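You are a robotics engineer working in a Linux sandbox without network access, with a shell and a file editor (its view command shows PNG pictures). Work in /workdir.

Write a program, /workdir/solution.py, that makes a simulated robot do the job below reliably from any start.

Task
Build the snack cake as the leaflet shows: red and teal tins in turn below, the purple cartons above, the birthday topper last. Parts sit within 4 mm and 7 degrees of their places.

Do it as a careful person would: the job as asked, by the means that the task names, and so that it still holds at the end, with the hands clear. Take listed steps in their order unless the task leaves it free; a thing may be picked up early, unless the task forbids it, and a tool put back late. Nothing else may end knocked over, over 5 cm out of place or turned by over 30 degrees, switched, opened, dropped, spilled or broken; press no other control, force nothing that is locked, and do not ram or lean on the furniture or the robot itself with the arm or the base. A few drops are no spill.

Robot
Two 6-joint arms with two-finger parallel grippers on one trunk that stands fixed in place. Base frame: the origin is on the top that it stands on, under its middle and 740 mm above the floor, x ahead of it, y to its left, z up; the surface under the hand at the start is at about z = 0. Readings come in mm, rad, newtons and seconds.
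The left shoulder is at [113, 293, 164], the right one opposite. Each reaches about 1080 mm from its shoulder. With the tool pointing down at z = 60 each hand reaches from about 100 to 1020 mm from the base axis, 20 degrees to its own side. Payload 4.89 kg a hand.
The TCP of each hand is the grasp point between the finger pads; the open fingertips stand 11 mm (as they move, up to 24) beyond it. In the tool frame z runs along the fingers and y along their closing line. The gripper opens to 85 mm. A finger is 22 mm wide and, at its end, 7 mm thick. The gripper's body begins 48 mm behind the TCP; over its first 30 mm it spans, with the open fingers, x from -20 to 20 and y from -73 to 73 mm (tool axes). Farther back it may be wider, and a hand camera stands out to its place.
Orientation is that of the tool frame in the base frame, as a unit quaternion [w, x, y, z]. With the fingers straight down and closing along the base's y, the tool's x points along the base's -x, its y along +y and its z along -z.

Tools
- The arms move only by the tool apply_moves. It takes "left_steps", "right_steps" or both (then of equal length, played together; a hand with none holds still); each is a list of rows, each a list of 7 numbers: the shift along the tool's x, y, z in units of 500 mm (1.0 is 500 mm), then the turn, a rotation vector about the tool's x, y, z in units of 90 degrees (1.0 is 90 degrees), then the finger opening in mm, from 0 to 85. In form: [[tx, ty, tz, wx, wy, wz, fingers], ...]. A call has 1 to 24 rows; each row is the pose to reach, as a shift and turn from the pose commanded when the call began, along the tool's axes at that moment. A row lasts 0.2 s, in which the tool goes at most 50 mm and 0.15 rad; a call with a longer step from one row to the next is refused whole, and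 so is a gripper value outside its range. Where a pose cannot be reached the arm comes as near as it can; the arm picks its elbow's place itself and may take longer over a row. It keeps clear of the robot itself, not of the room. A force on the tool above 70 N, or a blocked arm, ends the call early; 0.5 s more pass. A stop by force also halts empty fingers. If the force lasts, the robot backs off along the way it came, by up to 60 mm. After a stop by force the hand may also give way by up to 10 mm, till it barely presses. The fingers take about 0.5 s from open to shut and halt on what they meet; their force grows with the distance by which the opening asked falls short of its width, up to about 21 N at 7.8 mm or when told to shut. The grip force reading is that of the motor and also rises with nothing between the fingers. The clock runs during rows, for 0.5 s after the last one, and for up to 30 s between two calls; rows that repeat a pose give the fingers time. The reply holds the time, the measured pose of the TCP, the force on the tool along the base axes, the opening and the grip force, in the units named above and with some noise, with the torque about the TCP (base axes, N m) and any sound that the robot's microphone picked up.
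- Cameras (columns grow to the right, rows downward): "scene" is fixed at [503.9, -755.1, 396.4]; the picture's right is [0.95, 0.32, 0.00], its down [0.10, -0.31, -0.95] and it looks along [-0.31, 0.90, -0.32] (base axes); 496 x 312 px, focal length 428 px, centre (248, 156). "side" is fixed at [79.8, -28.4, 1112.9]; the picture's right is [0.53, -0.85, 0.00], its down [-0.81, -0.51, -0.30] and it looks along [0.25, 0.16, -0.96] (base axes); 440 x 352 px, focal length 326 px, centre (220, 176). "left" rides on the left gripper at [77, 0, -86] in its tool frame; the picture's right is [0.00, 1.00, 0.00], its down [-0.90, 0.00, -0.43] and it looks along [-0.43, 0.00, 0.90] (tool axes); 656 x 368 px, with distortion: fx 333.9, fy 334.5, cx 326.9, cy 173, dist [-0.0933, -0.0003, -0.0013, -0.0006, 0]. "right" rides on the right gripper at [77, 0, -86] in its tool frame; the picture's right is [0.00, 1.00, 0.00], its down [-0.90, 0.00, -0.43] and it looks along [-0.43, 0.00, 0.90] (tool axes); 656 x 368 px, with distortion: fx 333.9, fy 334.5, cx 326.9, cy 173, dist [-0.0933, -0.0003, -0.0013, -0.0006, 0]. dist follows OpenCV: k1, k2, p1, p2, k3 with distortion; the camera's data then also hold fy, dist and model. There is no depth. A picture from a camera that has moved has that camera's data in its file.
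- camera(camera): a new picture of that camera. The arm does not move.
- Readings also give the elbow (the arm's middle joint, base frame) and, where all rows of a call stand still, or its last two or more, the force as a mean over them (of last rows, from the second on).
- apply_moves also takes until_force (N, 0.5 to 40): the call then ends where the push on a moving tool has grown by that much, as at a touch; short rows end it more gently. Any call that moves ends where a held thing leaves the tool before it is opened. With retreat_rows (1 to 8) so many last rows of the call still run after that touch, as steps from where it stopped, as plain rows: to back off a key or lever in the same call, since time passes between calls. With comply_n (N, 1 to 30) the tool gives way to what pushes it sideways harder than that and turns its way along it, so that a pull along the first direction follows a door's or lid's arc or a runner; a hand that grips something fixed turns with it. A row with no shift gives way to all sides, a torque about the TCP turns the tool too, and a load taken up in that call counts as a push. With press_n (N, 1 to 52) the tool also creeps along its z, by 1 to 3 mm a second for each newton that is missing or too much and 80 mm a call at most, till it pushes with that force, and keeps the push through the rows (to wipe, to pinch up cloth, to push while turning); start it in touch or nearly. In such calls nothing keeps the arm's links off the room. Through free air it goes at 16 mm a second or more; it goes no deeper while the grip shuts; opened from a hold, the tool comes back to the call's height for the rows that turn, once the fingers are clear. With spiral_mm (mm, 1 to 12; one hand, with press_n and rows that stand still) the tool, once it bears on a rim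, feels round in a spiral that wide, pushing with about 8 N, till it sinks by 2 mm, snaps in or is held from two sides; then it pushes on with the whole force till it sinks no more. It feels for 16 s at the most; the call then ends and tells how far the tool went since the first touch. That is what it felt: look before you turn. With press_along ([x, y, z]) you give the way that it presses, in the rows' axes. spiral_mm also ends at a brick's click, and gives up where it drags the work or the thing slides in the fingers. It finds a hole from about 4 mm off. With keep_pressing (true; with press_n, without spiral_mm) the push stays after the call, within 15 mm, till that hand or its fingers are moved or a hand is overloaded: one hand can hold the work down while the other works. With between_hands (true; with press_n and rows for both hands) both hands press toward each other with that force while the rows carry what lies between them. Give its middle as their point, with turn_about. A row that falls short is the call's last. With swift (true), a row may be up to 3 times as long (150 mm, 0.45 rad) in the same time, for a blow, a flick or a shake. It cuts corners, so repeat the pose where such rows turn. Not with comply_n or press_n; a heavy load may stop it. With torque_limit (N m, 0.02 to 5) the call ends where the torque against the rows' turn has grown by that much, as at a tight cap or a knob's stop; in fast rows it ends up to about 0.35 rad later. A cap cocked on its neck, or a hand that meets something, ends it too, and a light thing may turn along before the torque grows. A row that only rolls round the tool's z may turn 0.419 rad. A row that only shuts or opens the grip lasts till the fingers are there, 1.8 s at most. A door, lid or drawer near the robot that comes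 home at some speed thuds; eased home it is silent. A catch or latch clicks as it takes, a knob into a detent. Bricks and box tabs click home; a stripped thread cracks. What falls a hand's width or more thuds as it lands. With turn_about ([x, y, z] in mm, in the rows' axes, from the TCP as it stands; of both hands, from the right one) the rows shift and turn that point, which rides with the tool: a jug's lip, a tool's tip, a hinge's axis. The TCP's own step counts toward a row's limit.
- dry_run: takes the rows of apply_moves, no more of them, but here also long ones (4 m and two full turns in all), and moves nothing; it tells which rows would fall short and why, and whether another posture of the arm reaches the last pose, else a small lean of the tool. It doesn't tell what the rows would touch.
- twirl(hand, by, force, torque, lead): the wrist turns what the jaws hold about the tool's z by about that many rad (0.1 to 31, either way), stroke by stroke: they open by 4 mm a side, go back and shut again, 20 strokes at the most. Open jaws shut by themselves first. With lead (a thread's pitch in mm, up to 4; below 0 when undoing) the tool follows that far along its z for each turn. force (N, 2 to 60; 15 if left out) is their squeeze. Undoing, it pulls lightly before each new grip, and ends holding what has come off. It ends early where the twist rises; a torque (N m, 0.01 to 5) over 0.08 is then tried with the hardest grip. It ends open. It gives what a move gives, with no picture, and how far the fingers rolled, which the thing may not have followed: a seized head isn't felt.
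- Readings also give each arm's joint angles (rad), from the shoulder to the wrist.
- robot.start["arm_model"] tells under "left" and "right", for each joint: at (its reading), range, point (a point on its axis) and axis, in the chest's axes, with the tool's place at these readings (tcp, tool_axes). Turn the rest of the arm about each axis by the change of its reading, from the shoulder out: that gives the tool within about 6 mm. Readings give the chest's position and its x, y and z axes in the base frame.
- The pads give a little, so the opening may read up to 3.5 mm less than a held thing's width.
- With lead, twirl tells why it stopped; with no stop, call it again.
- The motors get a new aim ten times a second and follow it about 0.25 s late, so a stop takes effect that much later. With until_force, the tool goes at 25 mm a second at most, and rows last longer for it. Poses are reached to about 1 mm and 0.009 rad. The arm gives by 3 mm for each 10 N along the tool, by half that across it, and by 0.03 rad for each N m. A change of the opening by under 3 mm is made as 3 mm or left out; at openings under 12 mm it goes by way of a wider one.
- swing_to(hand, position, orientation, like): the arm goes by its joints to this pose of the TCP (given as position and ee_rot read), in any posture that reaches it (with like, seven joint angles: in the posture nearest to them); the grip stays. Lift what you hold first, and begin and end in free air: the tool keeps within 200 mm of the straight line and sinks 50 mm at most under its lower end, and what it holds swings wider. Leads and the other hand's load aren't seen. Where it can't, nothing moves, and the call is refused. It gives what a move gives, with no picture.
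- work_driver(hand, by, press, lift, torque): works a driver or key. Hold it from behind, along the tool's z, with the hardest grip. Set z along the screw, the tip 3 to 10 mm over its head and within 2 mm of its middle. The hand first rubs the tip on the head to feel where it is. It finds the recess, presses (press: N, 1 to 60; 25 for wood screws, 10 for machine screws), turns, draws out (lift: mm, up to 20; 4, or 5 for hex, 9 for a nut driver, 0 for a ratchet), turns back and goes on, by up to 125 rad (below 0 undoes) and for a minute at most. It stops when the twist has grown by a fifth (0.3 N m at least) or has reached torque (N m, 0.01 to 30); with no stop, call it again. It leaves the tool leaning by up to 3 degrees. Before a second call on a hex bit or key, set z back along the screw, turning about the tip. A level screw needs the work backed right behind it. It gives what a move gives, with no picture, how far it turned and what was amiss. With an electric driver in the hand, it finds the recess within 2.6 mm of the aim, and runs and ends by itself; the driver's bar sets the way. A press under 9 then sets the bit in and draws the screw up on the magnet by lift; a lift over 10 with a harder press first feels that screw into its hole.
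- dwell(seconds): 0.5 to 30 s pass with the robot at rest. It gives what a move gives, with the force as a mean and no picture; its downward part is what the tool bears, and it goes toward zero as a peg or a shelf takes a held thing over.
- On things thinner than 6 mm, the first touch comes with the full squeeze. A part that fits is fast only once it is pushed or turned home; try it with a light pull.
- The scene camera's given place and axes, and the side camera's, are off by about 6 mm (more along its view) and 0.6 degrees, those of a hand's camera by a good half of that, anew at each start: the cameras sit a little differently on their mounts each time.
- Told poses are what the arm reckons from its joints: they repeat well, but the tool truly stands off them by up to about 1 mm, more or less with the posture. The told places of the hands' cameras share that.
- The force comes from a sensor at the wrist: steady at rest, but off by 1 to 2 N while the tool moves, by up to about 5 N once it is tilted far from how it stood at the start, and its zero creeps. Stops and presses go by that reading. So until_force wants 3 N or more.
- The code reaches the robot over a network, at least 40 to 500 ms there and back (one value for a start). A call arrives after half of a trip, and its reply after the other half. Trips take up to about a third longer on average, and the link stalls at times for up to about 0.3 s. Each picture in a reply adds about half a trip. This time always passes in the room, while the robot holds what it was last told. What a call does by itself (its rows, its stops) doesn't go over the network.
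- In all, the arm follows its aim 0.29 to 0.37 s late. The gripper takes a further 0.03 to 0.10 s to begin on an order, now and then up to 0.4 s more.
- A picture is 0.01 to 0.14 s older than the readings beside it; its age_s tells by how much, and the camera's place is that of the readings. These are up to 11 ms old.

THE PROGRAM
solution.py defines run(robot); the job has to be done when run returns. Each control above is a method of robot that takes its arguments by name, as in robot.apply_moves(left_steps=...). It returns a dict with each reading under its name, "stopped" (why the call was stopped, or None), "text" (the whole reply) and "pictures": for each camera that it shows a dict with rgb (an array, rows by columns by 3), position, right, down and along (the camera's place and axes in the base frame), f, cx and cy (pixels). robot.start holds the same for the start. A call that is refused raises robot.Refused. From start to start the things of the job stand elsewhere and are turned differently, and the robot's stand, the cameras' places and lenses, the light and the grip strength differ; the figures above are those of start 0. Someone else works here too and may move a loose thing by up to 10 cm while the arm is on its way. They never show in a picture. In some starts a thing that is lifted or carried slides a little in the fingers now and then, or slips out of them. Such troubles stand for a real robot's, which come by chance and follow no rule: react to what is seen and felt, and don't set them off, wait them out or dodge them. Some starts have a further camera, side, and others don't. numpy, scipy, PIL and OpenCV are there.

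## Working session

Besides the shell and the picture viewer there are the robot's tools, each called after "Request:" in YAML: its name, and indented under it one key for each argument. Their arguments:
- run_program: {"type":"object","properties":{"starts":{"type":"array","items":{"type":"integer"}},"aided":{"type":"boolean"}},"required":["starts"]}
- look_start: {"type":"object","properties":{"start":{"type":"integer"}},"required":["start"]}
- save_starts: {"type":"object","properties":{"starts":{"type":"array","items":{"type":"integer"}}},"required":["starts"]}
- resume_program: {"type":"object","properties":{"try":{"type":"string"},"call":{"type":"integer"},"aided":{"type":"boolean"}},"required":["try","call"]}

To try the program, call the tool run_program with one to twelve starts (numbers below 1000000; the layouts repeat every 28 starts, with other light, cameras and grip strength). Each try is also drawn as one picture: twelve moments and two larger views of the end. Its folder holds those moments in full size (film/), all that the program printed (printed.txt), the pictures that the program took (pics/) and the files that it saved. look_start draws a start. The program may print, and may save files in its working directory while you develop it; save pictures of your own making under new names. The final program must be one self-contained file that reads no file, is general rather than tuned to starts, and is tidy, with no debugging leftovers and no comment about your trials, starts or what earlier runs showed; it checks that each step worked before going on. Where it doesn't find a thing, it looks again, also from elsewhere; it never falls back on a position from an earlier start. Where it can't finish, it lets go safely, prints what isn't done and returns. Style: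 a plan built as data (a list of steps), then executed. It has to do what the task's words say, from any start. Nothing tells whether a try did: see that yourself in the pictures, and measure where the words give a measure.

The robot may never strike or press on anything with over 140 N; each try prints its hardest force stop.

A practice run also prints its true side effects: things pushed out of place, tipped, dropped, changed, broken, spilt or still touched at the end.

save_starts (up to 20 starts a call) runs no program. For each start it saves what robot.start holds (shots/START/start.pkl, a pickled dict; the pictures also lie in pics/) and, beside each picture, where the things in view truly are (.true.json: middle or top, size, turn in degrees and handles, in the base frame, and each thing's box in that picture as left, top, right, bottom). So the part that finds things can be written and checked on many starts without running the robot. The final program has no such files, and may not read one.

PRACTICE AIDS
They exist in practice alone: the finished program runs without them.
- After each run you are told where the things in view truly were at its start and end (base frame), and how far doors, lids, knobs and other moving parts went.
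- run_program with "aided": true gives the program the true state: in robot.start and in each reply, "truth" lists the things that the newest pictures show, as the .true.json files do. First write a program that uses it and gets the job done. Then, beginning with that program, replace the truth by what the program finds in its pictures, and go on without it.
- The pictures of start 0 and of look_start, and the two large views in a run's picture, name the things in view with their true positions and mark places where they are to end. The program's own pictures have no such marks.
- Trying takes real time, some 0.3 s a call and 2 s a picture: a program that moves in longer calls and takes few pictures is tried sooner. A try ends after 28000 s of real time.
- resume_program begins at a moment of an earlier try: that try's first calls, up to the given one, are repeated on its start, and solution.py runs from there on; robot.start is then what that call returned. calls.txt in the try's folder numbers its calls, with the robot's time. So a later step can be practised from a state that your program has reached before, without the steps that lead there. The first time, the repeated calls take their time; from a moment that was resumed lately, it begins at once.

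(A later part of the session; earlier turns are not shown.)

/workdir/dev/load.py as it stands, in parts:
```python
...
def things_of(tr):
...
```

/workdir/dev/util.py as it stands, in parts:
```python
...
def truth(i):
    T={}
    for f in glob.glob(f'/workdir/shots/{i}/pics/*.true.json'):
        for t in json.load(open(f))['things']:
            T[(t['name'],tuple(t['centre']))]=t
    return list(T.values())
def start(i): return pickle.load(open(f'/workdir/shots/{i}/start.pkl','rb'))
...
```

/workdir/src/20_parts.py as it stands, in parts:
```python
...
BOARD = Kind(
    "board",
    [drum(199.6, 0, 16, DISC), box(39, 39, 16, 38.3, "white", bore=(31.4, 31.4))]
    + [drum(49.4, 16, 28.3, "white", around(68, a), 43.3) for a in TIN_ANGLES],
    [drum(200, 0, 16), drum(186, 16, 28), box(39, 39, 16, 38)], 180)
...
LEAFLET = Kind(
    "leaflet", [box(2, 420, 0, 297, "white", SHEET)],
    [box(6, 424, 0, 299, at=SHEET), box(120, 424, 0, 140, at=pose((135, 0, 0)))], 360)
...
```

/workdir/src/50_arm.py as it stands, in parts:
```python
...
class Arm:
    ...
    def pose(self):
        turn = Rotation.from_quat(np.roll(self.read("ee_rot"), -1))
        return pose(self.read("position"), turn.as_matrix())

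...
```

```bash
cd /workdir; cat src/50_arm.py src/60_grips.py
```

```text
# ---------------------------------------------------------------- moving the arms

REACH_AHEAD, HEADROOM = 680.0, 668.0
TRAVEL_ROOM, SNUG_ROOM = 14.0, 2.0
LINK_ROOM = np.array([1.0, 6, 12, 12, 12, 12, 12])
SELF_ROOM = 25.0
FIRM_SQUEEZE, SOFT_SQUEEZE, FELT = 8.0, 3.0, 0.35
JOINT_WEIGHTS = np.array([50, 40, 30, 20, 20, 8])
AIM_GRAIN = np.array([0.6, 0.6, 0.6, 0.005, 0.005, 0.005])


class Trouble(Exception):
    """Something did not go as it should; the message says what."""


def nearest(solids, centres, radii, cap=40.0):
    """Distance, up to cap, of spheres (n, m, 3) with radii (m) from the nearest solid."""
    points, radii = centres.reshape(-1, 3), np.tile(radii, len(centres))
    gaps = np.full(len(points), cap)
    for solid in solids:
        extent = abs(solid.frame[:3, :3]) @ solid.half + cap
        near = np.flatnonzero(abs(points[:, 2] - solid.frame[2, 3]) < extent[2] + radii)
        near = near[(abs(points[near, :2] - solid.frame[:2, 3]) - extent[:2]).max(1) < radii[near]]
        gaps[near] = np.minimum(gaps[near], solid.distance(points[near]) - radii[near])
    return gaps.reshape(centres.shape[:2])


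def stretch(start, goal):
    """Close-set postures on the joints' straight way from start to goal."""
    return np.linspace(start, goal, int(abs(goal - start) @ JOINT_WEIGHTS) + 2)


def rod(a, b, radius):
    x, y, z = b - a
    turn = Rotation.from_euler("ZY", (math.atan2(y, x), math.atan2(math.hypot(x, y), z)))
    return drum(2 * radius, -radius, norm(b - a) + radius, at=pose(a, turn.as_matrix()))


class Arm:
    """One arm with its hand and camera. While it carries load, grip is the load's pose in it."""

    def __init__(self, cell, side):
        self.cell, self.side = cell, side
        self.linkage = Linkage(cell.reading["arm_model"][side], cell.reading["chest position"])
        self.camera, self.views = Camera(), []
        self.aim, self.opening, self.span = self.pose, WIDE_OPEN, WIDE_OPEN
        self.load = self.grip = None

    def read(self, name):
        return np.array(self.cell.reading[f"{self.side}_{name}"], float)

    @property
    def pose(self):
        turn = Rotation.from_quat(np.roll(self.read("ee_rot"), -1))
        return pose(self.read("position"), turn.as_matrix())

    @property
    def joints(self):
        return np.delete(self.read("joint angles"), 2)

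    @property
    def gap(self):
        return float(np.clip(self.read("finger_gap"), 0, WIDE_OPEN))

    @property
    def other(self):
        return next(arm for arm in self.cell.arms if arm.side != self.side)

    def solids(self, q):
        tools, links = self.linkage.layout(q)
        return ([rod(*ends, radius) for ends, radius in zip(links[0], LINK_RADII)]
                + [box(170, 160, -150, 25, at=tools[0] @ pose((20, 0, 0)))])

    def room(self, q, gap=None, cargo=None, ignore=None, alone=False):
        """For each posture: the room between the hand, with its cargo points, and the things.

        It is negative where the arm would come too near anything else, or can't get there.
        With alone, the other arm is taken to have made way.
        """
        result, real = np.full(len(q), -99.0), ~np.isnan(q).any(1)
        if not real.any():
            return result
        tools, links = self.linkage.layout(q[real])
        centres, radii, link = link_beads(links)
        hand = hand_beads(self.span if gap is None else gap)
        if cargo is not None:
            hand = np.vstack([hand, np.c_[cargo, np.zeros(len(cargo))]])
        placed = hand[:, :3] @ tools[:, :3, :3].transpose(0, 2, 1) + tools[:, None, :3, 3]
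        centres, radii = np.hstack([centres, placed]), np.r_[radii, hand[:, 3]]
        link = np.r_[link, np.full(len(hand), 7)]
        things = [solid for thing in self.cell.things if thing not in (ignore, self.load)
                  for solid in thing.solids("hull")]
        gaps = np.minimum(nearest(things, centres, radii), centres[..., 2] - radii)
        spare = [gaps[:, link < 7] - LINK_ROOM[link[link < 7]],
                 REACH_AHEAD - centres[..., 0] - radii, HEADROOM - centres[..., 2] - radii]
        other = self.other.linkage.foot + (
            [self.other.linkage.berth] if alone else self.other.solids(self.other.joints))
        for body, first in ((self.cell.fixtures + other, 1), (self.linkage.foot, 3)):
            spare.append(nearest(body, centres[:, link >= first], radii[link >= first]) - SELF_ROOM)
        for near, first in ((0, 4), (1, 4), (3, 7)):
            apart = rod_distance(centres[:, link >= first], links[:, near, 0], links[:, near, 1])
            spare.append(apart - radii[link >= first] - LINK_RADII[near] - SELF_ROOM)
        spare = np.hstack(spare).min(1)
        result[real] = np.where(spare < 0, spare, gaps[:, link == 7].min(1))
        return result

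    def cargo(self):
        if self.load is None:
            return None
        return carried(self.grip, np.vstack([s.skin() for s in self.load.kind.hull]))

    def advance(self, start, goal):
        """The postures on the joints' straight way from start to goal, as far as it is free."""
        q = stretch(start, goal)
        room = self.room(q, cargo=self.cargo())
        escape = room[0] - 1 + np.arange(len(q)) if room[0] < 0 else np.inf
        blocked = room < np.minimum(TRAVEL_ROOM, escape)
        blocked |= np.isnan(self.linkage.joints(self.linkage.layout(q)[0])).any(1)
        return q[:blocked.argmax()] if blocked.any() else q

    def joins(self, start, goal):
        way = self.advance(start, goal)
        return len(way) > 0 and np.allclose(way[-1], goal)

    def detour(self, starts, goals):
        """Postures that lead from one of starts to one of goals, by two growing random trees."""
        rng, trees = np.random.default_rng(0), ([[q] for q in starts], [[q] for q in goals])

        def grow(tree, target):
            path = min(tree, key=lambda p: abs(p[-1] - target) @ JOINT_WEIGHTS)
            way = self.advance(path[-1], target)
            if len(way) > 1:
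                tree.append(path + [way[-1] if np.allclose(way[-1], target) else way[len(way) // 2]])
                return tree[-1]
            return path

        for k in range(300):
            target = starts[-1] + rng.random(6) * (goals[-1] - starts[-1]) + rng.normal(0, 0.4, 6)
            one = grow(trees[k % 2], target)
            two = grow(trees[1 - k % 2], one[-1])
            if np.allclose(one[-1], two[-1]):
                path = (one + two[-2::-1])[::-1 if k % 2 else 1]
                for index in range(len(path) - 2, 0, -1):
                    if self.joins(path[index - 1], path[index + 1]):
                        del path[index]
                return path
        raise Trouble(f"the {self.side} arm has no free way")

    def exits(self, start):
        """Postures straight above or else behind a pose, from which the hand can travel."""
        for way, cargo in ((UP, None), (-start[:3, 2], self.cargo())):
            q = self.linkage.joints([shifted(start, far * way) for far in range(0, 330, 10)])
            room = self.room(q, cargo=cargo)
            passable = np.cumprod((room >= np.minimum(SNUG_ROOM, room[0] - 1 + np.arange(len(q))))
                                  & (room > -99)) > 0
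            free = q[passable & (self.room(q, cargo=self.cargo()) >= TRAVEL_ROOM)]
            if len(free):
                return free
        return q[:1] if -99 < room[0] < 0 else q[:0]

    def free_pans(self):
        """The range through which the shoulder can turn without brushing a thing."""
        q = np.tile(self.joints, (120, 1))
        q[:, 0] = np.linspace(*self.linkage.limits[0], len(q))
        centres, radii, link = link_beads(self.linkage.layout(q)[1])
        things = [solid for thing in self.cell.things for solid in thing.solids("hull")]
        shut = q[nearest(things, centres[:, link == 0], radii[link == 0]).min(1) < LINK_ROOM[0], 0]
        now = self.joints[0]
        return max(shut[shut < now - 0.06], default=-9), min(shut[shut > now + 0.06], default=9)

    def route(self, start, goal):
        """Legs between two poses: straight out, across by the joints, and straight in."""
        starts, goals = self.exits(start), self.exits(goal)
        if not (len(starts) and len(goals)):
            raise Trouble(f"the {self.side} arm can't reach")
        heights = [self.linkage.layout(q)[0][:, 2, 3] for q in (starts, goals)]
        for height in (0, max(heights[0][0], heights[1][0]), 220, 270, 320, 360):
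            path = [q[abs(z - height).argmin()] for q, z in zip((starts, goals), heights)]
            if self.joins(*path):
                break
        else:
            path = self.detour(starts[::3], goals[::3])
        legs = [list(self.linkage.layout(stretch(a, b))[0]) for a, b in zip(path, path[1:])]
        return [between(start, legs[0][0]), *legs, between(legs[-1][-1], goal)]

    def play(self, poses, **options):
        """Runs one row for each pose; returns why the call was stopped, if it was."""
        steps = [change(pose(), inverse(self.aim) @ T) for T in poses]
        rows = [[*map(float, np.r_[s[:3] / 500, s[3:] / (np.pi / 2)]), max(float(self.opening), 0.0)]
                for s in steps]
        self.cell.reading = self.cell.robot.apply_moves(**{self.side + "_steps": rows}, **options)
        stopped = self.cell.reading["stopped"]
        self.aim = self.pose if stopped or "press_n" in options else poses[-1]
        return stopped

    def follow(self, legs, pace=42.0, **options):
        """Goes along legs of close-set poses, coming to rest at the end of each."""
        rows, last = [], self.aim
        for leg in legs:
            if len(leg) < 2 or abs(change(leg[0], leg[-1]) * (1, 1, 1, 99, 99, 99)).max() < 0.01:
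                continue
            for here, ahead in zip(leg, leg[1:]):
                step = change(last, ahead)
                if norm(step[:3]) > pace or norm(step[3:]) > 0.14:
                    rows, last = rows + [here], here
            rows, last = rows + [leg[-1]] * 3, leg[-1]
        for k in range(0, len(rows), 21):
            stopped = self.play(rows[k:k + 21], **options)
            if stopped:
                raise Trouble(f"the {self.side} arm was stopped: {stopped}")
        off = change(self.pose, self.aim)
        self.aim = nudged(self.pose, np.clip(off, -AIM_GRAIN, AIM_GRAIN))
        if norm(off[:3]) > 8:
            raise Trouble(f"the {self.side} arm fell short")

    def go(self, goal):
        self.follow(self.route(self.aim, goal))

    def open_among(self, poses):
        room = self.room(self.linkage.joints(poses), cargo=self.cargo())
        return np.array(poses)[room >= TRAVEL_ROOM]

    def go_to_any(self, goals):
        """Goes to the first of the poses that is free and has a free way."""
        for goal in self.open_among(goals)[:4]:
            try:
                legs = self.route(self.aim, goal)
            except Trouble:
                continue
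            return self.follow(legs)
        raise Trouble(f"the {self.side} arm has no free place to go")

    def make_way(self, poses):
        """Goes up and aside if it is near where the other arm will be at these tool poses."""
        busy = self.other.linkage.joints([*poses, self.other.aim])
        busy = busy[~np.isnan(busy).any(1)]
        busy = [*busy, *(busy + np.roll(busy, 1, 0)) / 2]
        solids = [solid for q in busy for solid in self.other.solids(q)]
        out = 90 * np.sign(self.linkage.shoulder[1])
        goals = [pose((*self.linkage.shoulder[:2], 330)) @ around(radius, out * share)
                 @ pose(turn=TOOL_DOWN) for radius in (400, 500) for share in np.arange(-0.2, 1.1, 0.15)]
        q = np.vstack([self.joints, self.linkage.joints(goals)])
        centres, radii, _ = link_beads(self.linkage.layout(np.nan_to_num(q))[1])
        hand = np.array([T[:3, 3] for T in [self.aim] + goals])[:, None]
        apart = nearest(solids, np.hstack([centres, hand]), np.r_[radii, 100], 150).min(1)
        merit = apart - 30 * abs(q - q[0])[:, 0]
        if apart[0] < 120 and np.nanmax(merit[1:]) > merit[0]:
            self.go_to_any([goals[k] for k in np.argsort(-merit[1:])])

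    def glide(self, goal, pace=25.0, **options):
        self.follow([between(self.aim, goal, min(8.0, pace / 2))], pace, **options)

    def fingers(self, opening):
        self.opening = opening
        self.play([self.aim] * 2)
        self.span = self.gap

    def close_on(self, width, soft):
        """Grips what is between the fingers; a soft thing is touched first, then squeezed."""
        if soft:
            for under in (1.0, 1.3, 1.6, 2.0, 2.4, 2.8):
                self.fingers(width - under)
                log("touch", self.gap, self.read("grasp_force"))
                if self.read("grasp_force") > FELT:
                    self.fingers(self.opening - SOFT_SQUEEZE)
                    break
                self.fingers(width + 4)
        else:
            self.fingers(width - FIRM_SQUEEZE)
        log("gap", self.gap, self.read("grasp_force"))
        if self.read("grasp_force") < 1.5 or abs(self.gap + 1 - width) > 3.5:
            raise Trouble("the fingers did not close on it")

    def look(self):
        """Takes a picture with this hand's camera."""
        beads = []
        for arm in self.cell.arms:
            centres, radii, _ = link_beads(arm.linkage.layout(arm.joints)[1])
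            beads.append(np.c_[centres[0], radii + 8])
        hand = hand_beads(self.other.gap)
        beads.append(np.c_[carried(self.other.pose, hand[:, :3]), hand[:, 3] + 8])
        picture = self.cell.robot.camera(camera=self.side)["pictures"][self.side]
        self.views.append(View(picture, self.camera, self.gap, np.vstack(beads)))
        if self.load:
            self.load.pose = self.views[-1].tool @ self.grip
        return self.views[-1]
# ---------------------------------------------------------------- choosing grips

SPARE_OPENING = 14.0


@dataclass
class Grasp:
    """A way to take a thing: tool is the tool's pose in the thing's frame."""
    cost: float
    arm: Arm
    thing: Thing
    tool: np.ndarray
    width: float
    seat: np.ndarray = None


def alike(kind):
    """The turns about its z that leave a kind looking the same."""
    return [pose(turn=spin("z", a)) for a in range(0, 360, int(kind.period) or 15)]


def holds(kind, tilt):
    """(cost, tool pose in the thing's frame, width) of the holds with this tilt, either way."""
    for (turn, width, height), lean_by, back in itertools.product(
            kind.holds, {tilt, -tilt}, (0, 5, 10)):
        tool = pose((0, 0, height), spin("z", turn) @ TOOL_DOWN @ spin("y", lean_by))
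        tool = tool @ pose((0, 0, PAD_LENGTH / 2 - fingertip(width) - back))
        yield (tilt + 3 * abs(lean_by - kind.tilt)) / 15 + back / 5, tool, width


def strain(arm, tools, width, thing, pans):
    """How awkward it is to stand at each tool pose and to work the fingers there."""
    tools = np.array(tools)
    q = arm.linkage.joints(tools)
    q[(q[:, 0] < pans[0]) | (q[:, 0] > pans[1])] = np.nan
    room = arm.room(q, width + SPARE_OPENING, alone=True)
    left = room >= SNUG_ROOM
    room[left] = np.minimum(room[left], arm.room(q[left], width, ignore=thing, alone=True))
    cost = 12 / np.maximum(room, 1) + (q[:, 5] / 2.2) ** 4 + (q[:, 2] - 1.8) ** 2
    cost += np.maximum(-tools[:, 1, 3] * np.sign(arm.linkage.shoulder[1]), 0) / 150
    return np.where(room >= SNUG_ROOM, cost, np.inf)


def grasps(arms, thing, seat):
    """The ways for one of the arms to take a thing and to set it on seat, the best first."""
    kind, found = thing.kind, []
    turns, pans = alike(kind), {arm: arm.free_pans() for arm in arms}
    swing = np.array([[abs(wrapped(heading(seat @ b) - heading(thing.pose @ a))) for b in turns]
                      for a in turns])
    swing = swing / 180 + 20 * kind.faced * (swing > 90)
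    for tilt in range(0, 90, 15):
        for (cost, tool, width), arm in itertools.product(holds(kind, tilt), arms):
            taking = strain(arm, [thing.pose @ t @ tool for t in turns], width, thing, pans[arm])
            if taking.min() == np.inf:
                continue
            setting = strain(arm, [seat @ t @ tool for t in turns], width, None, pans[arm])
            total = cost + taking[:, None] + setting + swing
            a, b = np.unravel_index(total.argmin(), total.shape)
            if total[a, b] < np.inf:
                found.append(Grasp(total[a, b], arm, thing, turns[a] @ tool, width,
                                   seat @ turns[b] @ inverse(turns[a])))
        found.sort(key=lambda grasp: grasp.cost)
        while found and found[0].cost < 3 + min(cost for cost, _, _ in holds(kind, tilt + 15)):
            yield found.pop(0)
    yield from found
```

```bash
cd /workdir; cat src/70_cell.py src/80_plan.py src/90_build.py
```

```text
# ---------------------------------------------------------------- looking at the table

STAND = Kind("mast foot", MAST_FOOT, MAST_FOOT, 360)
UNSEEN = Kind("unseen", [], [box(240, 1700, 0, 285, at=pose((590, 200, 0))),
                             box(470, 1700, 0, 95, at=pose((235, 200, 0)))], 360)
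SWEEPS = ([((350, y, 0), 450, 0, 90) for y in range(-430, 900, 140)],
          [((x, y, 0), 430, 15, 0) for x in (170, 500) for y in range(-400, 900, 300)])


def aimed(point, distance, slant, turn):
    """The tool pose whose camera has point in its clearest part, slant off the vertical."""
    looking = spin("z", turn) @ TOOL_DOWN @ spin("y", 16 - slant)
    ray = spin("y", -16) @ UP
    return pose(point - looking @ (CAMERA[:3, 3] + distance * ray), looking)


class Cell:
    """The robot, and what it knows of the things on the table."""

    def __init__(self, robot):
        self.robot, self.reading = robot, robot.start
        self.things = [Thing(STAND, pose())]
        self.fixtures = [MAST] + [drum(80, -40, 40, at=pose(picture["position"]))
                                  for name, picture in robot.start["pictures"].items()
                                  if name not in ("left", "right")]
        self.arms = [Arm(self, side) for side in ("left", "right")]

    def all(self, kind):
        return [thing for thing in self.things if thing.kind is kind]

    def nearest_arm(self, point):
        return min(self.arms, key=lambda arm: norm(arm.linkage.shoulder - point))

    def glance(self, point, distance, slant, turn):
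        """A picture of a point, as nearly from the wanted side as the nearer arm can take it."""
        point = np.array(point, float)
        arm = self.nearest_arm(point)
        ways = list(itertools.product((0, 15, 30), range(0, 360, 30), (1, 0.85)))
        goals = [aimed(point, distance * share, slant + more, turn + by) for more, by, share in ways]
        travel = abs(arm.linkage.joints(goals) - arm.joints) @ JOINT_WEIGHTS
        cost = travel / 4 + [more + abs(wrapped(by, 180)) / 2 + 99 * (1 - share) for more, by, share in ways]
        goals = [goals[k] for k in np.argsort(cost)]
        arm.other.make_way(goals[:1])
        arm.go_to_any(goals)
        return arm.look()

    def vantage(self, arm, thing, near):
        """A picture of a thing from a pose above near that shows much of it."""
        offsets = [(x, y, z) for z in (0, 40, 90) for x in (0, -50, 50, 110) for y in (0, -60, 60, -120, 120)]
        ahead = spin("z", heading(near @ pose(turn=spin("z", 90))) - 90)
        goals, merits = arm.open_among([shifted(near, ahead @ by) for by in offsets]), []
        blank = View(self.robot.start["pictures"][arm.side], arm.camera, arm.gap, np.zeros((0, 4)))
        for goal in goals:
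            if arm.load:
                arm.load.pose = goal @ arm.grip
            points = blank.imagined(goal).edges(thing, self.things)[0]
            merits.append(math.log(len(points) + 1) - norm(change(near, goal)[:3]) / 150)
        arm.go_to_any(goals[np.argsort(merits)[::-1]])
        return arm.look()

    def survey(self):
        unseen = Thing(UNSEEN, pose())
        self.things.append(unseen)
        for sweep in SWEEPS[:1]:
            for look in sweep:
                try:
                    self.glance(*look)
                except Trouble as trouble:
                    log("no look at", look, trouble)
        self.things.remove(unseen)
        for arm in self.arms:
            arm.camera.balance(arm.views)
        self.detect()

    def calibrate(self, arm):
        """Learns how a camera sits on its hand, by turning the hand over a large part."""
        target = min(self.all(BOARD) + self.all(MIDDLE_TIER),
                     key=lambda t: abs(norm(t.pose[:3, 3] - arm.linkage.shoulder) - 520))
        x, y, _ = target.pose[:3, 3] - arm.linkage.shoulder
        above = target.pose[:3, 3] + 145 * UP
        goals = [pose(above + rise * UP, spin("z", math.degrees(math.atan2(y, x)) + turn) @ TOOL_DOWN)
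                 for turn, rise in ((0, 110), (-115, 0), (0, 0), (115, 0))]
        arm.other.make_way(goals)
        for goal in goals:
            try:
                arm.go_to_any([shifted(goal, rise * UP) for rise in (0, 40, 80)])
                arm.look()
            except Trouble as trouble:
                log("no look", trouble)
        things = [t for t in self.things if t.kind in (BOARD, MIDDLE_TIER, TOP_TIER)]
        for reach in (8, 5):
            score = fit(things, arm.views, self.things, ON_TABLE / 2, reach=reach, mount_slack=MOUNT_SLACK)
        log("mount", arm.side, score, np.round(change(pose(), arm.camera.mount) * (1, 1, 1, 1e3, 1e3, 1e3), 1))
# ---------------------------------------------------------------- the plan

@dataclass(eq=False)
class Step:
    """Set a part on its base. seat: its pose in the base's frame; depth: how far it goes in.

    Steps of one stage may come in any order. thing is the part once it sits.
    """
    stage: int
    kind: Kind
    base: Kind
    seat: np.ndarray
    depth: float
    thing: Thing = None


def make_plan():
    return [
        Step(1, PILLAR, BOARD, pose(16 * UP), 22),
        *(Step(2, TEAL_TIN if k % 2 else RED_TIN, BOARD, around(68, angle, 16), 12)
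          for k, angle in enumerate(TIN_ANGLES)),
        Step(3, MIDDLE_TIER, PILLAR, pose(91 * UP), 13),
        *(Step(4, CARTON, MIDDLE_TIER, around(50, angle, 6) @ around(0, 90), 10)
          for angle in CARTON_ANGLES),
        Step(5, TOP_TIER, MIDDLE_TIER, pose(70 * UP), 13),
        Step(6, TOPPER, TOP_TIER, pose(21 * UP), 23),
    ]
# ---------------------------------------------------------------- building

IN_HAND = np.array([4, 0.3, 4, 0.004, 0.08, 0.008])
ON_CAKE = np.array([3, 3, 1.5, 0.01, 0.01, 0.05])
TOUCH = 4.0


class Builder:
    def __init__(self, robot, plan):
        self.cell, self.plan = Cell(robot), plan

    def loose(self, kind):
        return [t for t in self.cell.all(kind) if all(t is not step.thing for step in self.plan)]

    def base(self, step):
        return self.cell.all(step.base)[0]

    def seat(self, step):
        return self.base(step).pose @ step.seat

    def choose(self, steps):
        """The next step and a grasp for it; what a shoulder could get in the way of goes first."""
        shoulder = self.cell.nearest_arm(self.cell.all(BOARD)[0].pose[:3, 3]).linkage.shoulder

        def rank(grasp):
            x, y, _ = (grasp.thing.pose[:3, 3] - shoulder) * np.sign(shoulder)
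            return grasp.cost - 6 * max(math.atan2(y, x), 0)

        for step in sorted(steps, key=lambda s: -norm(self.seat(s)[:3, 3] - shoulder)):
            offers = [grasps(self.cell.arms, t, self.seat(step)) for t in self.loose(step.kind)]
            for grasp in itertools.islice(heapq.merge(*offers, key=rank), 12):
                if self.has_way(grasp):
                    return step, grasp
        raise Trouble("no arm can bring it to its place")

    def has_way(self, grasp):
        arm, thing = grasp.arm, grasp.thing
        taking, setting = thing.pose @ grasp.tool, grasp.seat @ grasp.tool
        arm.other.make_way([taking, setting])
        trial = copy.copy(arm)
        try:
            trial.span = grasp.width + SPARE_OPENING
            trial.route(arm.aim, taking)
            trial.span = grasp.width
            trial.load, trial.grip = thing, inverse(grasp.tool)
            trial.route(taking, setting)
        except Trouble:
            return False
        return True

    def take(self, grasp):
        arm, thing, cell = grasp.arm, grasp.thing, self.cell
        arm.fingers(grasp.width + SPARE_OPENING)
        tool = thing.pose @ grasp.tool
        view = cell.vantage(arm, thing, tool @ pose(-70 * UP))
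        before = thing.pose
        score = fit([thing], [view], cell.things, reach=14)
        log("see", thing.kind.name, score, change(before, thing.pose))
        if score[0] < 0.5:
            raise Trouble("it is no longer where it was")
        legs = arm.route(arm.aim, thing.pose @ grasp.tool)
        arm.follow(legs[:-1])
        arm.follow(legs[-1:], 12, until_force=6)
        view, before = arm.look(), thing.pose
        score = fit([thing], [view], cell.things, reach=14)
        log("near", score, change(before, thing.pose))
        arm.close_on(grasp.width, thing.kind.soft)
        arm.load, arm.grip = thing, inverse(grasp.tool)

    def check_load(self, arm, view):
        before = arm.grip
        score = fit([arm.load], [view], self.cell.things, IN_HAND, view.tool, reach=24)
        arm.grip = inverse(view.tool) @ arm.load.pose
        log("load", score, change(pose(), arm.grip @ inverse(before)))

    def check_base(self, step, view):
        base = self.base(step)
        before = base.pose
        score = fit([base], [view], self.cell.things, ON_TABLE / 2 if base.kind is BOARD else ON_CAKE)
        log("base", score, change(before, base.pose))
        if score[1] < 25 or score[0] < 0.5:
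            base.pose = before

    def set_down(self, step, grasp):
        arm, cell = grasp.arm, self.cell
        turn = inverse(self.seat(step)) @ grasp.seat
        turn = min(alike(step.kind), key=lambda t: abs(wrapped(heading(t) - heading(turn)))) if step.kind.period else pose(turn=spin("z", heading(turn)))

        def tool(height):
            return shifted(self.seat(step) @ turn, height * UP) @ inverse(arm.grip)

        view = cell.vantage(arm, self.base(step), tool(step.depth + 18))
        self.check_load(arm, view)
        self.check_base(step, view)
        arm.go(tool(step.depth + 6))
        view = arm.look()
        self.check_load(arm, view)
        self.check_base(step, view)
        self.insert(arm, step, tool)
        step.thing = arm.load
        step.thing.pose = self.seat(step) @ turn
        arm.fingers(grasp.width + SPARE_OPENING)
        arm.load = None
        view = cell.vantage(arm, step.thing, arm.aim @ pose(-60 * UP))
        before = step.thing.pose
        score = fit([step.thing], [view], cell.things, ON_CAKE)
        log("placed", score, change(before, step.thing.pose))

    def insert(self, arm, step, tool):
        arm.glide(tool(step.depth + 3))
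        log("aim", change(arm.pose @ arm.grip, tool(step.depth + 3) @ arm.grip))
        way = between(arm.aim, tool(-4), 2.0)[1:]
        stopped = arm.play(way, until_force=TOUCH)
        height = (arm.pose @ arm.grip)[2, 3] - self.seat(step)[2, 3]
        log("touch", stopped, height, arm.read("force"), arm.read("moment"))
        if height > 3:
            down = arm.aim[:3, :3].T @ -UP
            stopped = arm.play([arm.aim] * 3, press_n=8, spiral_mm=4, press_along=list(map(float, down)))
            height = (arm.pose @ arm.grip)[2, 3] - self.seat(step)[2, 3]
            log("spiral", stopped, height, arm.read("force"), arm.read("moment"), self.cell.reading["text"][-300:])

    def run(self):
        cell = self.cell
        cell.survey()
        for arm in cell.arms:
            cell.calibrate(arm)
        for stage in sorted({step.stage for step in self.plan}):
            while True:
                steps = [s for s in self.plan if s.stage == stage and not s.thing]
                if not steps:
                    break
                step, grasp = self.choose(steps)
                log("==", step.kind.name, grasp.arm.side, grasp.cost, 180 - lean(grasp.tool), cell.reading["clock"])
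                self.take(grasp)
                self.set_down(step, grasp)


def run(robot):
    Builder(robot, make_plan()).run()
```

```bash
cd /workdir; cat build.sh dev/x_aid.py dev/load.py dev/t_plan.py dev/x_survey.py dev/x_house.py
```

```text
#!/bin/bash
# usage: build.sh [extra dev file]; joins src/*.py (and the extra file) into solution.py
cd /workdir
python - "$@" <<'P'
import glob,sys
parts=[open(f).read().strip('\n') for f in sorted(glob.glob('src/[0-9]*.py'))+sys.argv[1:]]
open('solution.py','w').write('\n\n\n'.join(parts)+'\n')
P
python -m py_compile solution.py && wc -l solution.py
import pickle, traceback, time
np.set_printoptions(precision=2,suppress=True,linewidth=170)
def log(*a):
    def f(x):
        if isinstance(x,np.ndarray) and x.shape==(6,): return '['+' '.join('%.1f'%v for v in np.r_[x[:3],np.degrees(x[3:])])+']'
        if isinstance(x,tuple): return '/'.join(f(y) for y in x)
        return '%.2f'%x if isinstance(x,float) else str(x)
    LOG.append(' '.join(map(f,a)))
LOG=[];TRUTH={};VIEWS=[]
NAMES={'round cake board':BOARD,'square pillar':PILLAR,'red wafer roll tin':RED_TIN,'teal wafer roll tin':TEAL_TIN,'middle tier':MIDDLE_TIER,'plum drop carton':CARTON,'top tier':TOP_TIER,'birthday topper':TOPPER,'topper holder':HOLDER,'leaflet':LEAFLET}
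class Spy:
    def __init__(s,r): s.r=r;s.start=r.start;s.Refused=r.Refused;s.note(r.start)
    def note(s,x):
        for t in x.get('truth') or []:
            if not any(n==t['name'] and norm(np.subtract(c,t['centre']))<15 for n,c in TRUTH): TRUTH[t['name'],tuple(t['centre'])]=t
        return x
    def __getattr__(s,n): return lambda **k:s.note(getattr(s.r,n)(**k))
def _detect(self):
    for t in TRUTH.values():
        k=NAMES.get(t['name'])
        if k is None: continue
        T=pose((*t['centre'][:2],5 if k is TOPPER else 0),spin('z',t.get('yaw',0)))
        if k is LEAFLET: T=T@pose(turn=spin('z',90))@pose((-96.5,0,0))
        if k is BOARD and T[1,0]>0: T=T@pose(turn=spin('z',180))
        self.things.append(Thing(k,T))
    log('survey',len(TRUTH),self.reading['clock'])
    pickle.dump(list(TRUTH.values()),open('truth.pkl','wb'))
if 'detect' not in vars(Cell): Cell.detect=_detect
_look=Arm.look
def _look2(self):
    v=_look(self);VIEWS.append(dict(side=self.side,told=v.told,rgb=v.rgb,free=np.packbits(v.free),focal=v.focal,centre=v.centre,dist=v.dist,mount=v.camera.mount,gain=v.camera.gain,things=[(t.kind.name,t.pose,t is self.load) for t in self.cell.things]));LOG.append(f'#{len(VIEWS)-1}');return v
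Arm.look=_look2
_run=run
def run(robot):
    try: _run(Spy(robot))
    except Exception: LOG.append(traceback.format_exc()[-900:]);print(LOG[-1][-200:])
    finally:
        open('log.txt','w').write('\n'.join(LOG).replace('\n#',' #')+'\n');pickle.dump(VIEWS,open('views.pkl','wb'))
import glob,pickle,time,sys,os
for _f in sorted(glob.glob('/workdir/src/[0-9]*.py')): exec(compile(open(_f).read(),_f,'exec'))
sys.path.insert(0,'/workdir/dev')
from util import truth,start,sheet
np.set_printoptions(precision=2,suppress=True,linewidth=170)
NAMES={'round cake board':BOARD,'square pillar':PILLAR,'red wafer roll tin':RED_TIN,'teal wafer roll tin':TEAL_TIN,'middle tier':MIDDLE_TIER,'plum drop carton':CARTON,'top tier':TOP_TIER,'birthday topper':TOPPER,'topper holder':HOLDER,'leaflet':LEAFLET}
def things_of(tr):
    out=[]
    for t in tr:
        k=NAMES.get(t['name'])
        if k is None: continue
        T=pose((*t['centre'][:2],5 if k is TOPPER else 0),spin('z',t.get('yaw',0)))
        if k is LEAFLET: T=T@pose(turn=spin('z',90))@pose((-96.5,0,0))
        out.append(Thing(k,T))
    return out
def overlay(v,things,scene,z=3,crop=True):
    im=cv2.resize(v.rgb,None,fx=z,fy=z,interpolation=cv2.INTER_CUBIC);im[cv2.resize(v.free,None,fx=z,fy=z)==0]//=2;Q=[]
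    for t in things:
        p,a,ti=v.edges(t,scene)
        if not len(p): continue
        o,f=peaks(v.profiles(p,a,ti,2),2);q=((v.pixels(p)+.5)*z).astype(int);Q.append(q)
        for x,g in zip(q,f&(abs(o)<1)): cv2.circle(im,x,1,(0,255,0) if g else (255,0,255),-1)
    if crop and Q:
        q=np.vstack(Q);a=np.maximum(q.min(0)-20,0);b=q.max(0)+20;im=im[a[1]:b[1],a[0]:b[0]]
    return im
KINDS={k.name:k for k in list(NAMES.values())+[STAND,UNSEEN]}
def views_of(run):
    d=glob.glob(f'/workdir/runs/{run:03d}_*')[0] if isinstance(run,int) else run
    out=[]
    for r in pickle.load(open(d+'/views.pkl','rb')):
        v=View.__new__(View);v.__dict__.update({k:r[k] for k in('side','told','rgb','focal','centre','dist')});v.tool=v.told@inverse(CAMERA)
        v.free=np.unpackbits(r['free']).reshape(v.rgb.shape[:2]);v.camera=Camera(r['mount'],r['gain']);v.things=[Thing(KINDS[n],T) for n,T,h in r['things']];v.load=next((t for t,x in zip(v.things,r['things']) if x[2]),None);out.append(v)
    return out
from load import *
exec(open('why.py').read())
import heapq
W=float(os.environ.get('W',6))
class Fake:
    class Refused(Exception): pass
    def __init__(s,i):
        s.start=start(i);s.r=dict(s.start);s.n=0;s.rows=0
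    def apply_moves(s,**kw):
        for a in s.cell.arms:
            rows=kw.get(a.side+'_steps')
            if rows is None: continue
            r=np.array(rows[-1]);T=a.pose@nudged(pose(),np.r_[r[:3]*500,r[3:6]*np.pi/2]);q=a.linkage.joints(T)[0];s.n+=1;s.rows+=len(rows)
            P=[pose()]+[nudged(pose(),np.r_[np.array(x[:3])*500,np.array(x[3:6])*np.pi/2]) for x in rows]
            for A,B in zip(P,P[1:]): d=change(A,B);assert norm(d[:3])<=50 and norm(d[3:])<=.15,d
            s.r={**s.r,a.side+'_position':T[:3,3],a.side+'_ee_rot':np.roll(Rotation.from_matrix(T[:3,:3]).as_quat(),1),a.side+'_joint angles':np.insert(q,2,0),a.side+'_finger_gap':r[6],'stopped':None}
        return s.r
class C:
    def __init__(s,i):
        s.robot=Fake(i);s.robot.cell=s;s.reading=s.robot.start;s.things=things_of(truth(i));s.fixtures=[MAST]+[drum(80,-40,40,at=pose(p['position'])) for n,p in s.reading['pictures'].items() if n in('scene','side')];s.arms=[Arm(s,h) for h in('left','right')]
        b=s.one(BOARD)
        if i==9: s.things.append(Thing(CARTON,pose((148,241,0),spin('z',89))))
        if not any(t.kind is HOLDER for t in s.things): s.things.append(Thing(HOLDER,shifted(s.one(TOPPER).pose,-5*UP)))
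        if not any(t.kind is LEAFLET for t in s.things):
            pts=np.vstack([x.skin() for t in s.things for x in t.solids('hull')])
            for dx,dy in itertools.product((505,535),(0,-30,30,-60,60,-100,100,-150,150,-300)):
                L=Thing(LEAFLET,pose((dx,b.pose[1,3]+dy,0)))
                if min(x.distance(pts).min() for x in L.solids('hull'))>15: break
            s.things.append(L)
        s.things.append(Thing(Kind('stand',MAST_FOOT,MAST_FOOT,360),pose()))
    def one(s,k): return next(t for t in s.things if t.kind is k)
if __name__=='__main__':
  for i in map(int,sys.argv[1:]):
    c=C(i);plan=make_plan();t0=time.time();out=[]
    while True:
        todo=[s for s in plan if not s.thing]
        if not todo: break
        ready=[s for s in todo if s.stage==todo[0].stage];placed=[s.thing for s in plan];g=None
        near=min(c.arms,key=lambda a:norm(a.linkage.shoulder-c.one(BOARD).pose[:3,3]));sh=near.linkage.shoulder;rej=0
        for st in sorted(ready,key=lambda st:-norm((c.one(st.base).pose@st.seat)[:3,3]-sh)):
            loose=[t for t in c.things if t.kind is st.kind and t not in placed]
            az=lambda t:np.sign(sh[1])*math.atan2(t.pose[1,3]-sh[1],t.pose[0,3]-sh[0])
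            for g in itertools.islice(heapq.merge(*[grasps(c.arms,t,c.one(st.base).pose@st.seat) for t in loose],key=lambda g:g.cost-W*max(az(g.thing),0)),12):
                a=g.arm;P=g.thing.pose@g.tool;S=g.seat@g.tool
                try:
                    a.other.make_way([P,S]);a.fingers(g.width+SPARE_OPENING);a.route(a.aim,P);a.fingers(g.width)
                    c.things.remove(g.thing);a.load=g.thing;a.grip=inverse(g.tool);a.route(P,S);break
                except Trouble as e: rej+=1
                finally:
                    a.load=None
                    if g.thing not in c.things: c.things.append(g.thing)
            else: g=None
            if g: break
        if not g: out.append('NONE:'+ready[0].kind.name);ready[0].thing=Thing(ready[0].kind,None);[c.things.remove(t) for t in loose[:0]];continue
        a=g.arm;P=g.thing.pose@g.tool;S=g.seat@g.tool;msg=''
        try:
            a.other.make_way([P,S]);a.fingers(g.width+SPARE_OPENING);a.go(P);a.fingers(g.width)
            c.things.remove(g.thing);a.load=g.thing;a.grip=inverse(g.tool);a.go(S)
        except Trouble as e:
            G=S if a.load else P;msg='!'+str(e)[4]+('L' if a.load else 'E')
            if os.environ.get('V'): print(st.kind.name,a.side,e,a.aim[:3,3],G[:3,3],[why(a,shifted(T,z*UP)) for T in(a.aim,G) for z in(0,100,300-T[2,3])],a.other.aim[:3,3],why(a.other,a.other.aim))
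        if g.thing not in c.things: c.things.append(g.thing)
        g.thing.pose=g.seat;st.thing=g.thing;a.load=None
        if not msg: a.fingers(g.width+SPARE_OPENING);a.glide(shifted(a.aim,70*UP))
        out.append(f'{st.kind.name[:3]}{a.side[0].upper()}{180-lean(S):.0f}/{g.cost:.0f}{msg}{"*"*rej}')
    print(i,' '.join(out),f'{time.time()-t0:.0f}s',c.robot.rows,flush=True)
def _run(robot):
    SWEEPS[0].extend(SWEEPS[1])
    Cell(robot).survey()
def _run(robot):
    cell=Cell(robot);cell.detect();L,R=cell.arms
    def toq(arm,q):
        arm.follow([list(arm.linkage.layout(stretch(arm.joints,np.array(q)))[0])])
    # left camera looks level at the right shoulder
    eye=np.array([210,-110,150.]);d=np.array([110,-400,130.])-eye
    az=math.degrees(math.atan2(d[1],d[0]))
    T=spin('z',az)@TOOL_DOWN@spin('y',-70)
    goal=pose(eye-T@CAMERA[:3,3],T);log(goal,goal@CAMERA,L.linkage.joints(goal))
    toq(R,[-0.6,0,1.3,1.3,1.57,0]);L.go(goal);Q=[]
    for pan,lift in((-0.6,0),(-1.2,0),(-1.57,0),(-2.0,0),(-0.3,0),(-0.3,0.5),(-0.3,-0.4)):
        toq(R,[pan,lift,1.3,1.3+lift,1.57,0]);v=L.look();v.q=R.joints;Q.append(R.joints)
    pickle.dump(Q,open('q.pkl','wb'))
```

View /workdir/start0/pics/000_scene.png

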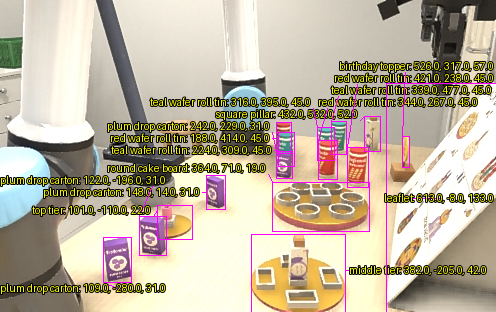

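```bash
cd /workdir; ls runs; ls runs/025_start0 runs/025_start0/film; cat dev/util.py dev/why.py; cat runs/025_start0/log.txt; ls shots/0 shots/0/*
```

```text
003_start1
004_start1
005_start1
006_start1
007_start9
008_start9
009_start1
010_start1
011_start1
012_start1
012_start29
013_start29
014_start57
015_start29
016_start29
017_start29
018_start29
019_start29
020_start29
021_start29
022_start1
023_start1
024_start1
025_start0
025_start58
025_start59
025_start60
025_start61
025_start62
025_start65
025_start66
025_start67
025_start69
025_start74
025_start82
026_start69
runs/025_start0:
calls.txt
film
film.png
log.txt
pics
printed.txt
solution.py
truth.pkl
views.pkl

runs/025_start0/film:
00_0s.png
01_5s.png
02_19s.png
03_26s.png
04_40s.png
05_46s.png
06_64s.png
07_75s.png
08_86s.png
09_93s.png
10_107s.png
11_112s.png
import json,glob,pickle,numpy as np
def truth(i):
    T={}
    for f in glob.glob(f'/workdir/shots/{i}/pics/*.true.json'):
        for t in json.load(open(f))['things']:
            T[(t['name'],tuple(t['centre']))]=t
    return list(T.values())
def start(i): return pickle.load(open(f'/workdir/shots/{i}/start.pkl','rb'))
import cv2
def sheet(ims,cols,out,scale=1.0,labels=None):
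    L=[]
    for k,im in enumerate(ims):
        im=np.ascontiguousarray(im[:,:,::-1])
        if scale!=1: im=cv2.resize(im,None,fx=scale,fy=scale,interpolation=cv2.INTER_CUBIC if scale>1 else cv2.INTER_AREA)
        cv2.putText(im,str(labels[k] if labels else k),(4,16),0,0.55,(255,0,0),2)
        L.append(im)
    H=max(i.shape[0] for i in L);W=max(i.shape[1] for i in L)
    L=[np.pad(i,((0,H-i.shape[0]),(0,W-i.shape[1]),(0,0))) for i in L]
    while len(L)%cols: L.append(np.zeros_like(L[0]))
    cv2.imwrite(out,np.vstack([np.hstack(L[r:r+cols]) for r in range(0,len(L),cols)]))
def why(self,T,gap=None,cargo=None):
    q=self.linkage.joints(T)
    if np.isnan(q).any(): return 'noIK'
    tools,links=self.linkage.layout(q);centres,radii,link=link_beads(links);hand=hand_beads(self.gap if gap is None else gap)
    if cargo is not None: hand=np.vstack([hand,np.c_[cargo,np.zeros(len(cargo))]])
    centres=np.hstack([centres,carried(tools[0],hand[:,:3])[None]]);radii=np.r_[radii,hand[:,3]];link=np.r_[link,np.full(len(hand),7)];R=np.r_[LINK_ROOM,0][link];c={}
    def add(n,v,m=slice(None)): c[f'{n}-{link[m][v.argmin()]}']=v.min()
    for t in self.cell.things: add(t.kind.name,nearest(t.solids('hull'),centres,radii)[0]-R)
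    add('wall',REACH_AHEAD-centres[0,:,0]-radii);add('head',HEADROOM-centres[0,:,2]-radii)
    for n,b,f in(('mast',self.cell.fixtures,1),('other',self.other.solids(self.other.joints),1),('foot',self.linkage.foot,3)): m=link>=f;add(n,nearest(b,centres[:,m],radii[m])[0]-SELF_ROOM,m)
    for near,f in((0,4),(1,4),(3,7)): m=link>=f;add(f'self{near}',rod_distance(centres[:,m],links[:,near,0],links[:,near,1])[0]-radii[m]-LINK_RADII[near]-SELF_ROOM,m)
    k=min(c,key=c.get);return f'{k}:{c[k]:.0f}'
#0 #1 #2 #3 #4 #5 #6 #7 #8 #9 #10 #11 #12 #13
no look at 170/800/0/430/15/0 the left arm was stopped: stopped in row 3 (left hand): the arm was blocked; the commanded pose is now the measured one #14 #15 #16 #17 #18
survey 20 111.20
shots/0/start.pkl

shots/0:
pics
start.pkl

shots/0/pics:
000_left.json
000_left.png
000_left.true.json
000_right.json
000_right.png
000_right.true.json
000_scene.json
000_scene.png
000_scene.true.json
000_side.json
000_side.png
000_side.true.json
```

View /workdir/runs/025_start0/film.png

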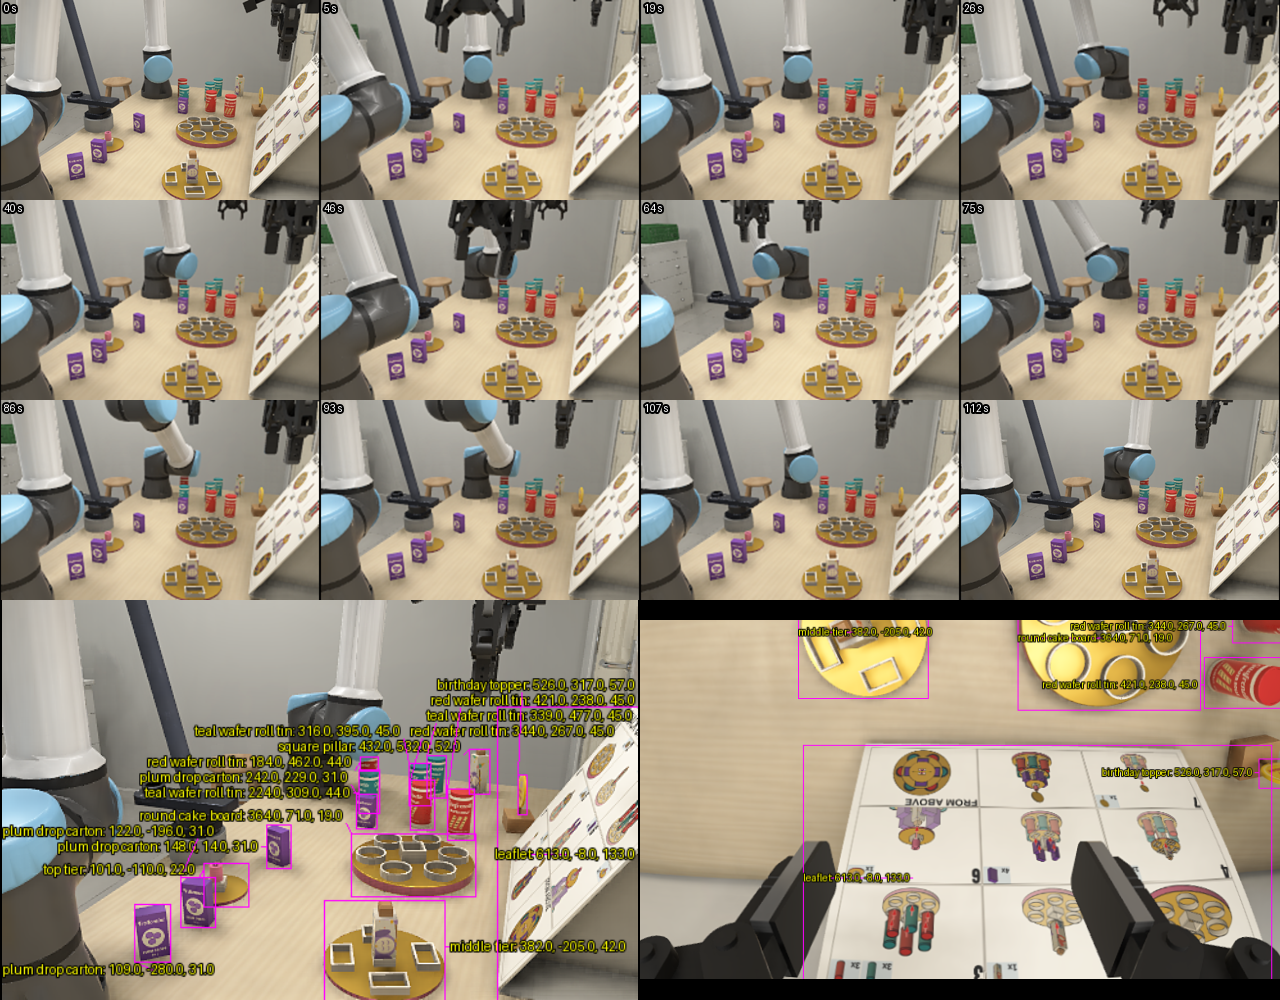

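```bash
cd /workdir/dev; cat lay.py; cat > near.py <<'E'
from load import *
for i in range(28):
    T=things_of(truth(i));out=[]
    for t in T:
        for s,y in(('L',420),('R',-420)):
            d=t.pose[:2,3]-(60,y);r=norm(d)
            if r<260 and t.kind is not LEAFLET: out.append(f"{s}:{t.kind.name[:4]}({r:.0f},{math.degrees(math.atan2(d[1],d[0]))*np.sign(y):.0f})")
    b=[t for t in T if t.kind is BOARD][0]
    print(i,b.pose[:2,3],'side' in start(i)['pictures'],' '.join(out))
E
python near.py; cat ../runs/025_start0/calls.txt | tail -30 | cut -c1-200
```

```text
from util import *
import cv2
ims=[]
for i in range(40):
    im=np.full((330,380,3),255,np.uint8)
    def P(x,y): return (int(230-y*0.22),int(230-x*0.22))
    for g in range(-400,1100,200):
        cv2.line(im,P(g,-1500),P(g,1500),(230,230,230)); cv2.line(im,P(-1500,g),P(1500,g),(230,230,230))
    cv2.circle(im,P(0,0),3,(0,0,0),-1)
    cv2.circle(im,P(60,420),16,(100,100,100),1);cv2.circle(im,P(60,-420),16,(100,100,100),1)
    for t in truth(i):
        n=t['name'];col={'red':(0,0,255),'tea':(160,160,0),'plu':(160,0,120),'rou':(0,180,220),'mid':(0,140,220),'top':(0,90,220),'bir':(0,200,0),'squ':(0,0,0),'lea':(150,150,150)}.get(n[:3],(255,0,0))
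        x,y,_=t['centre'];a=np.radians(t.get('yaw',0));s=t.get('size',[10,10,10])
        if n[:3] in('red','tea','rou','mid','top'): cv2.circle(im,P(x,y),int(s[0]*0.11),col,2)
        else:
            pts=[P(x+u*s[0]/2*np.cos(a)-v*s[1]/2*np.sin(a),y+u*s[0]/2*np.sin(a)+v*s[1]/2*np.cos(a)) for u,v in((1,1),(1,-1),(-1,-1),(-1,1))]
            cv2.polylines(im,[np.array(pts)],True,col,2)
    cv2.putText(im,str(i),(5,20),0,0.7,(0,0,0),2);cv2.rectangle(im,(0,0),(379,329),(0,0,0))
    ims.append(im)
for k in range(2):
    cv2.imwrite(f'lay{k}.png',np.vstack([np.hstack(ims[k*20+r*5:k*20+r*5+5]) for r in range(4)]))
0 [364.  71.] True L:red (128,-3) L:teal(198,-34) L:teal(257,-6) R:cart(148,-71) R:cart(232,-75)
1 [372.  93.] True L:red (251,-24) L:red (155,18) R:cart(154,-75) R:cart(251,-80)
2 [335.   0.] True L:red (251,-36) L:teal(141,-44) R:cart(251,-34) R:top (247,-4)
3 [304. 120.] True L:teal(247,-31) L:teal(238,10) L:red (156,-32) R:cart(234,-51)
4 [370.  92.] True L:red (233,-31) R:cart(223,-48) R:cart(140,-23)
5 [360.  31.] True L:pill(240,-67) L:red (167,-6) R:cart(166,-99) R:cart(177,-52)
6 [351. 502.] True L:pill(232,59) L:red (157,73) L:cart(149,-53) L:cart(183,-29)
7 [351.  -5.] True L:red (172,-17) R:cart(156,-41) R:cart(223,-73) R:cart(247,-34)
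8 [325.  -8.] True L:teal(235,5) L:red (152,-33) L:teal(218,-26)
9 [264. 442.] True L:boar(205,6) L:red (257,69)
10 [301. 197.] True L:pill(203,39) L:red (174,7) L:teal(228,-18) L:cart(171,-77) R:cart(155,-95) R:top (252,-41)
11 [348. 425.] True L:pill(118,76) L:red (160,43) L:top (178,-64)
12 [335.   0.] True L:red (196,-58) R:top (172,-38)
13 [335. 494.] True L:teal(220,78) L:cart(148,53) L:cart(132,-21)
14 [337. 125.] True L:pill(253,-24) L:teal(154,-52) L:red (175,-16) L:teal(168,36)
15 [377.   9.] True L:teal(225,-54) R:top (197,-43)
16 [328. -21.] True L:teal(229,-47) L:red (258,-2) R:cart(167,-54) R:top (259,-59)
17 [283.  39.] True L:red (245,-90) L:teal(240,-53) L:teal(126,-48) R:cart(118,-85) R:cart(248,-38)
18 [277. 287.] True L:boar(255,-32) L:pill(203,59) L:red (190,12)
19 [373. -11.] True L:red (244,-40) L:teal(205,3) R:cart(226,-12) R:cart(244,-72)
20 [340.  -2.] True 
21 [357.  66.] True L:red (258,-58) L:red (218,-15) L:teal(257,-85) R:cart(227,-31) R:cart(249,-70) R:top (198,-4)
22 [356. 113.] True L:red (149,-43) R:cart(241,-25)
23 [335.   0.] True L:pill(162,-49) L:teal(227,-56) R:cart(239,-82) R:cart(184,-47)
24 [253.  45.] True L:red (160,-21) R:cart(165,-57)
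25 [351.   2.] True L:red (230,-81) R:cart(124,-77) R:cart(217,-68)
26 [314.  -7.] True L:red (218,-47) R:cart(155,-13) R:cart(226,-87)
27 [374.  25.] True L:red (246,-2) L:teal(199,-82) R:cart(202,-80) R:cart(147,-40)
17 33.8 s camera
18 36.5 s apply_moves
19 37.0 s camera
20 39.7 s apply_moves
21 40.2 s camera
22 45.9 s apply_moves
23 49.6 s apply_moves
24 50.2 s camera
25 56.0 s apply_moves
26 58.1 s apply_moves
27 58.7 s camera
28 64.2 s apply_moves
29 64.8 s camera
30 69.0 s apply_moves
31 74.7 s apply_moves
32 80.1 s apply_moves
33 83.5 s apply_moves
34 84.1 s camera
35 86.0 s apply_moves
36 88.6 s apply_moves
37 89.2 s camera
38 92.7 s apply_moves
39 93.4 s camera
40 99.3 s apply_moves
41 103.0 s apply_moves
42 103.5 s camera
43 107.2 s apply_moves
44 107.7 s camera
45 111.2 s apply_moves
46 111.8 s camera
```

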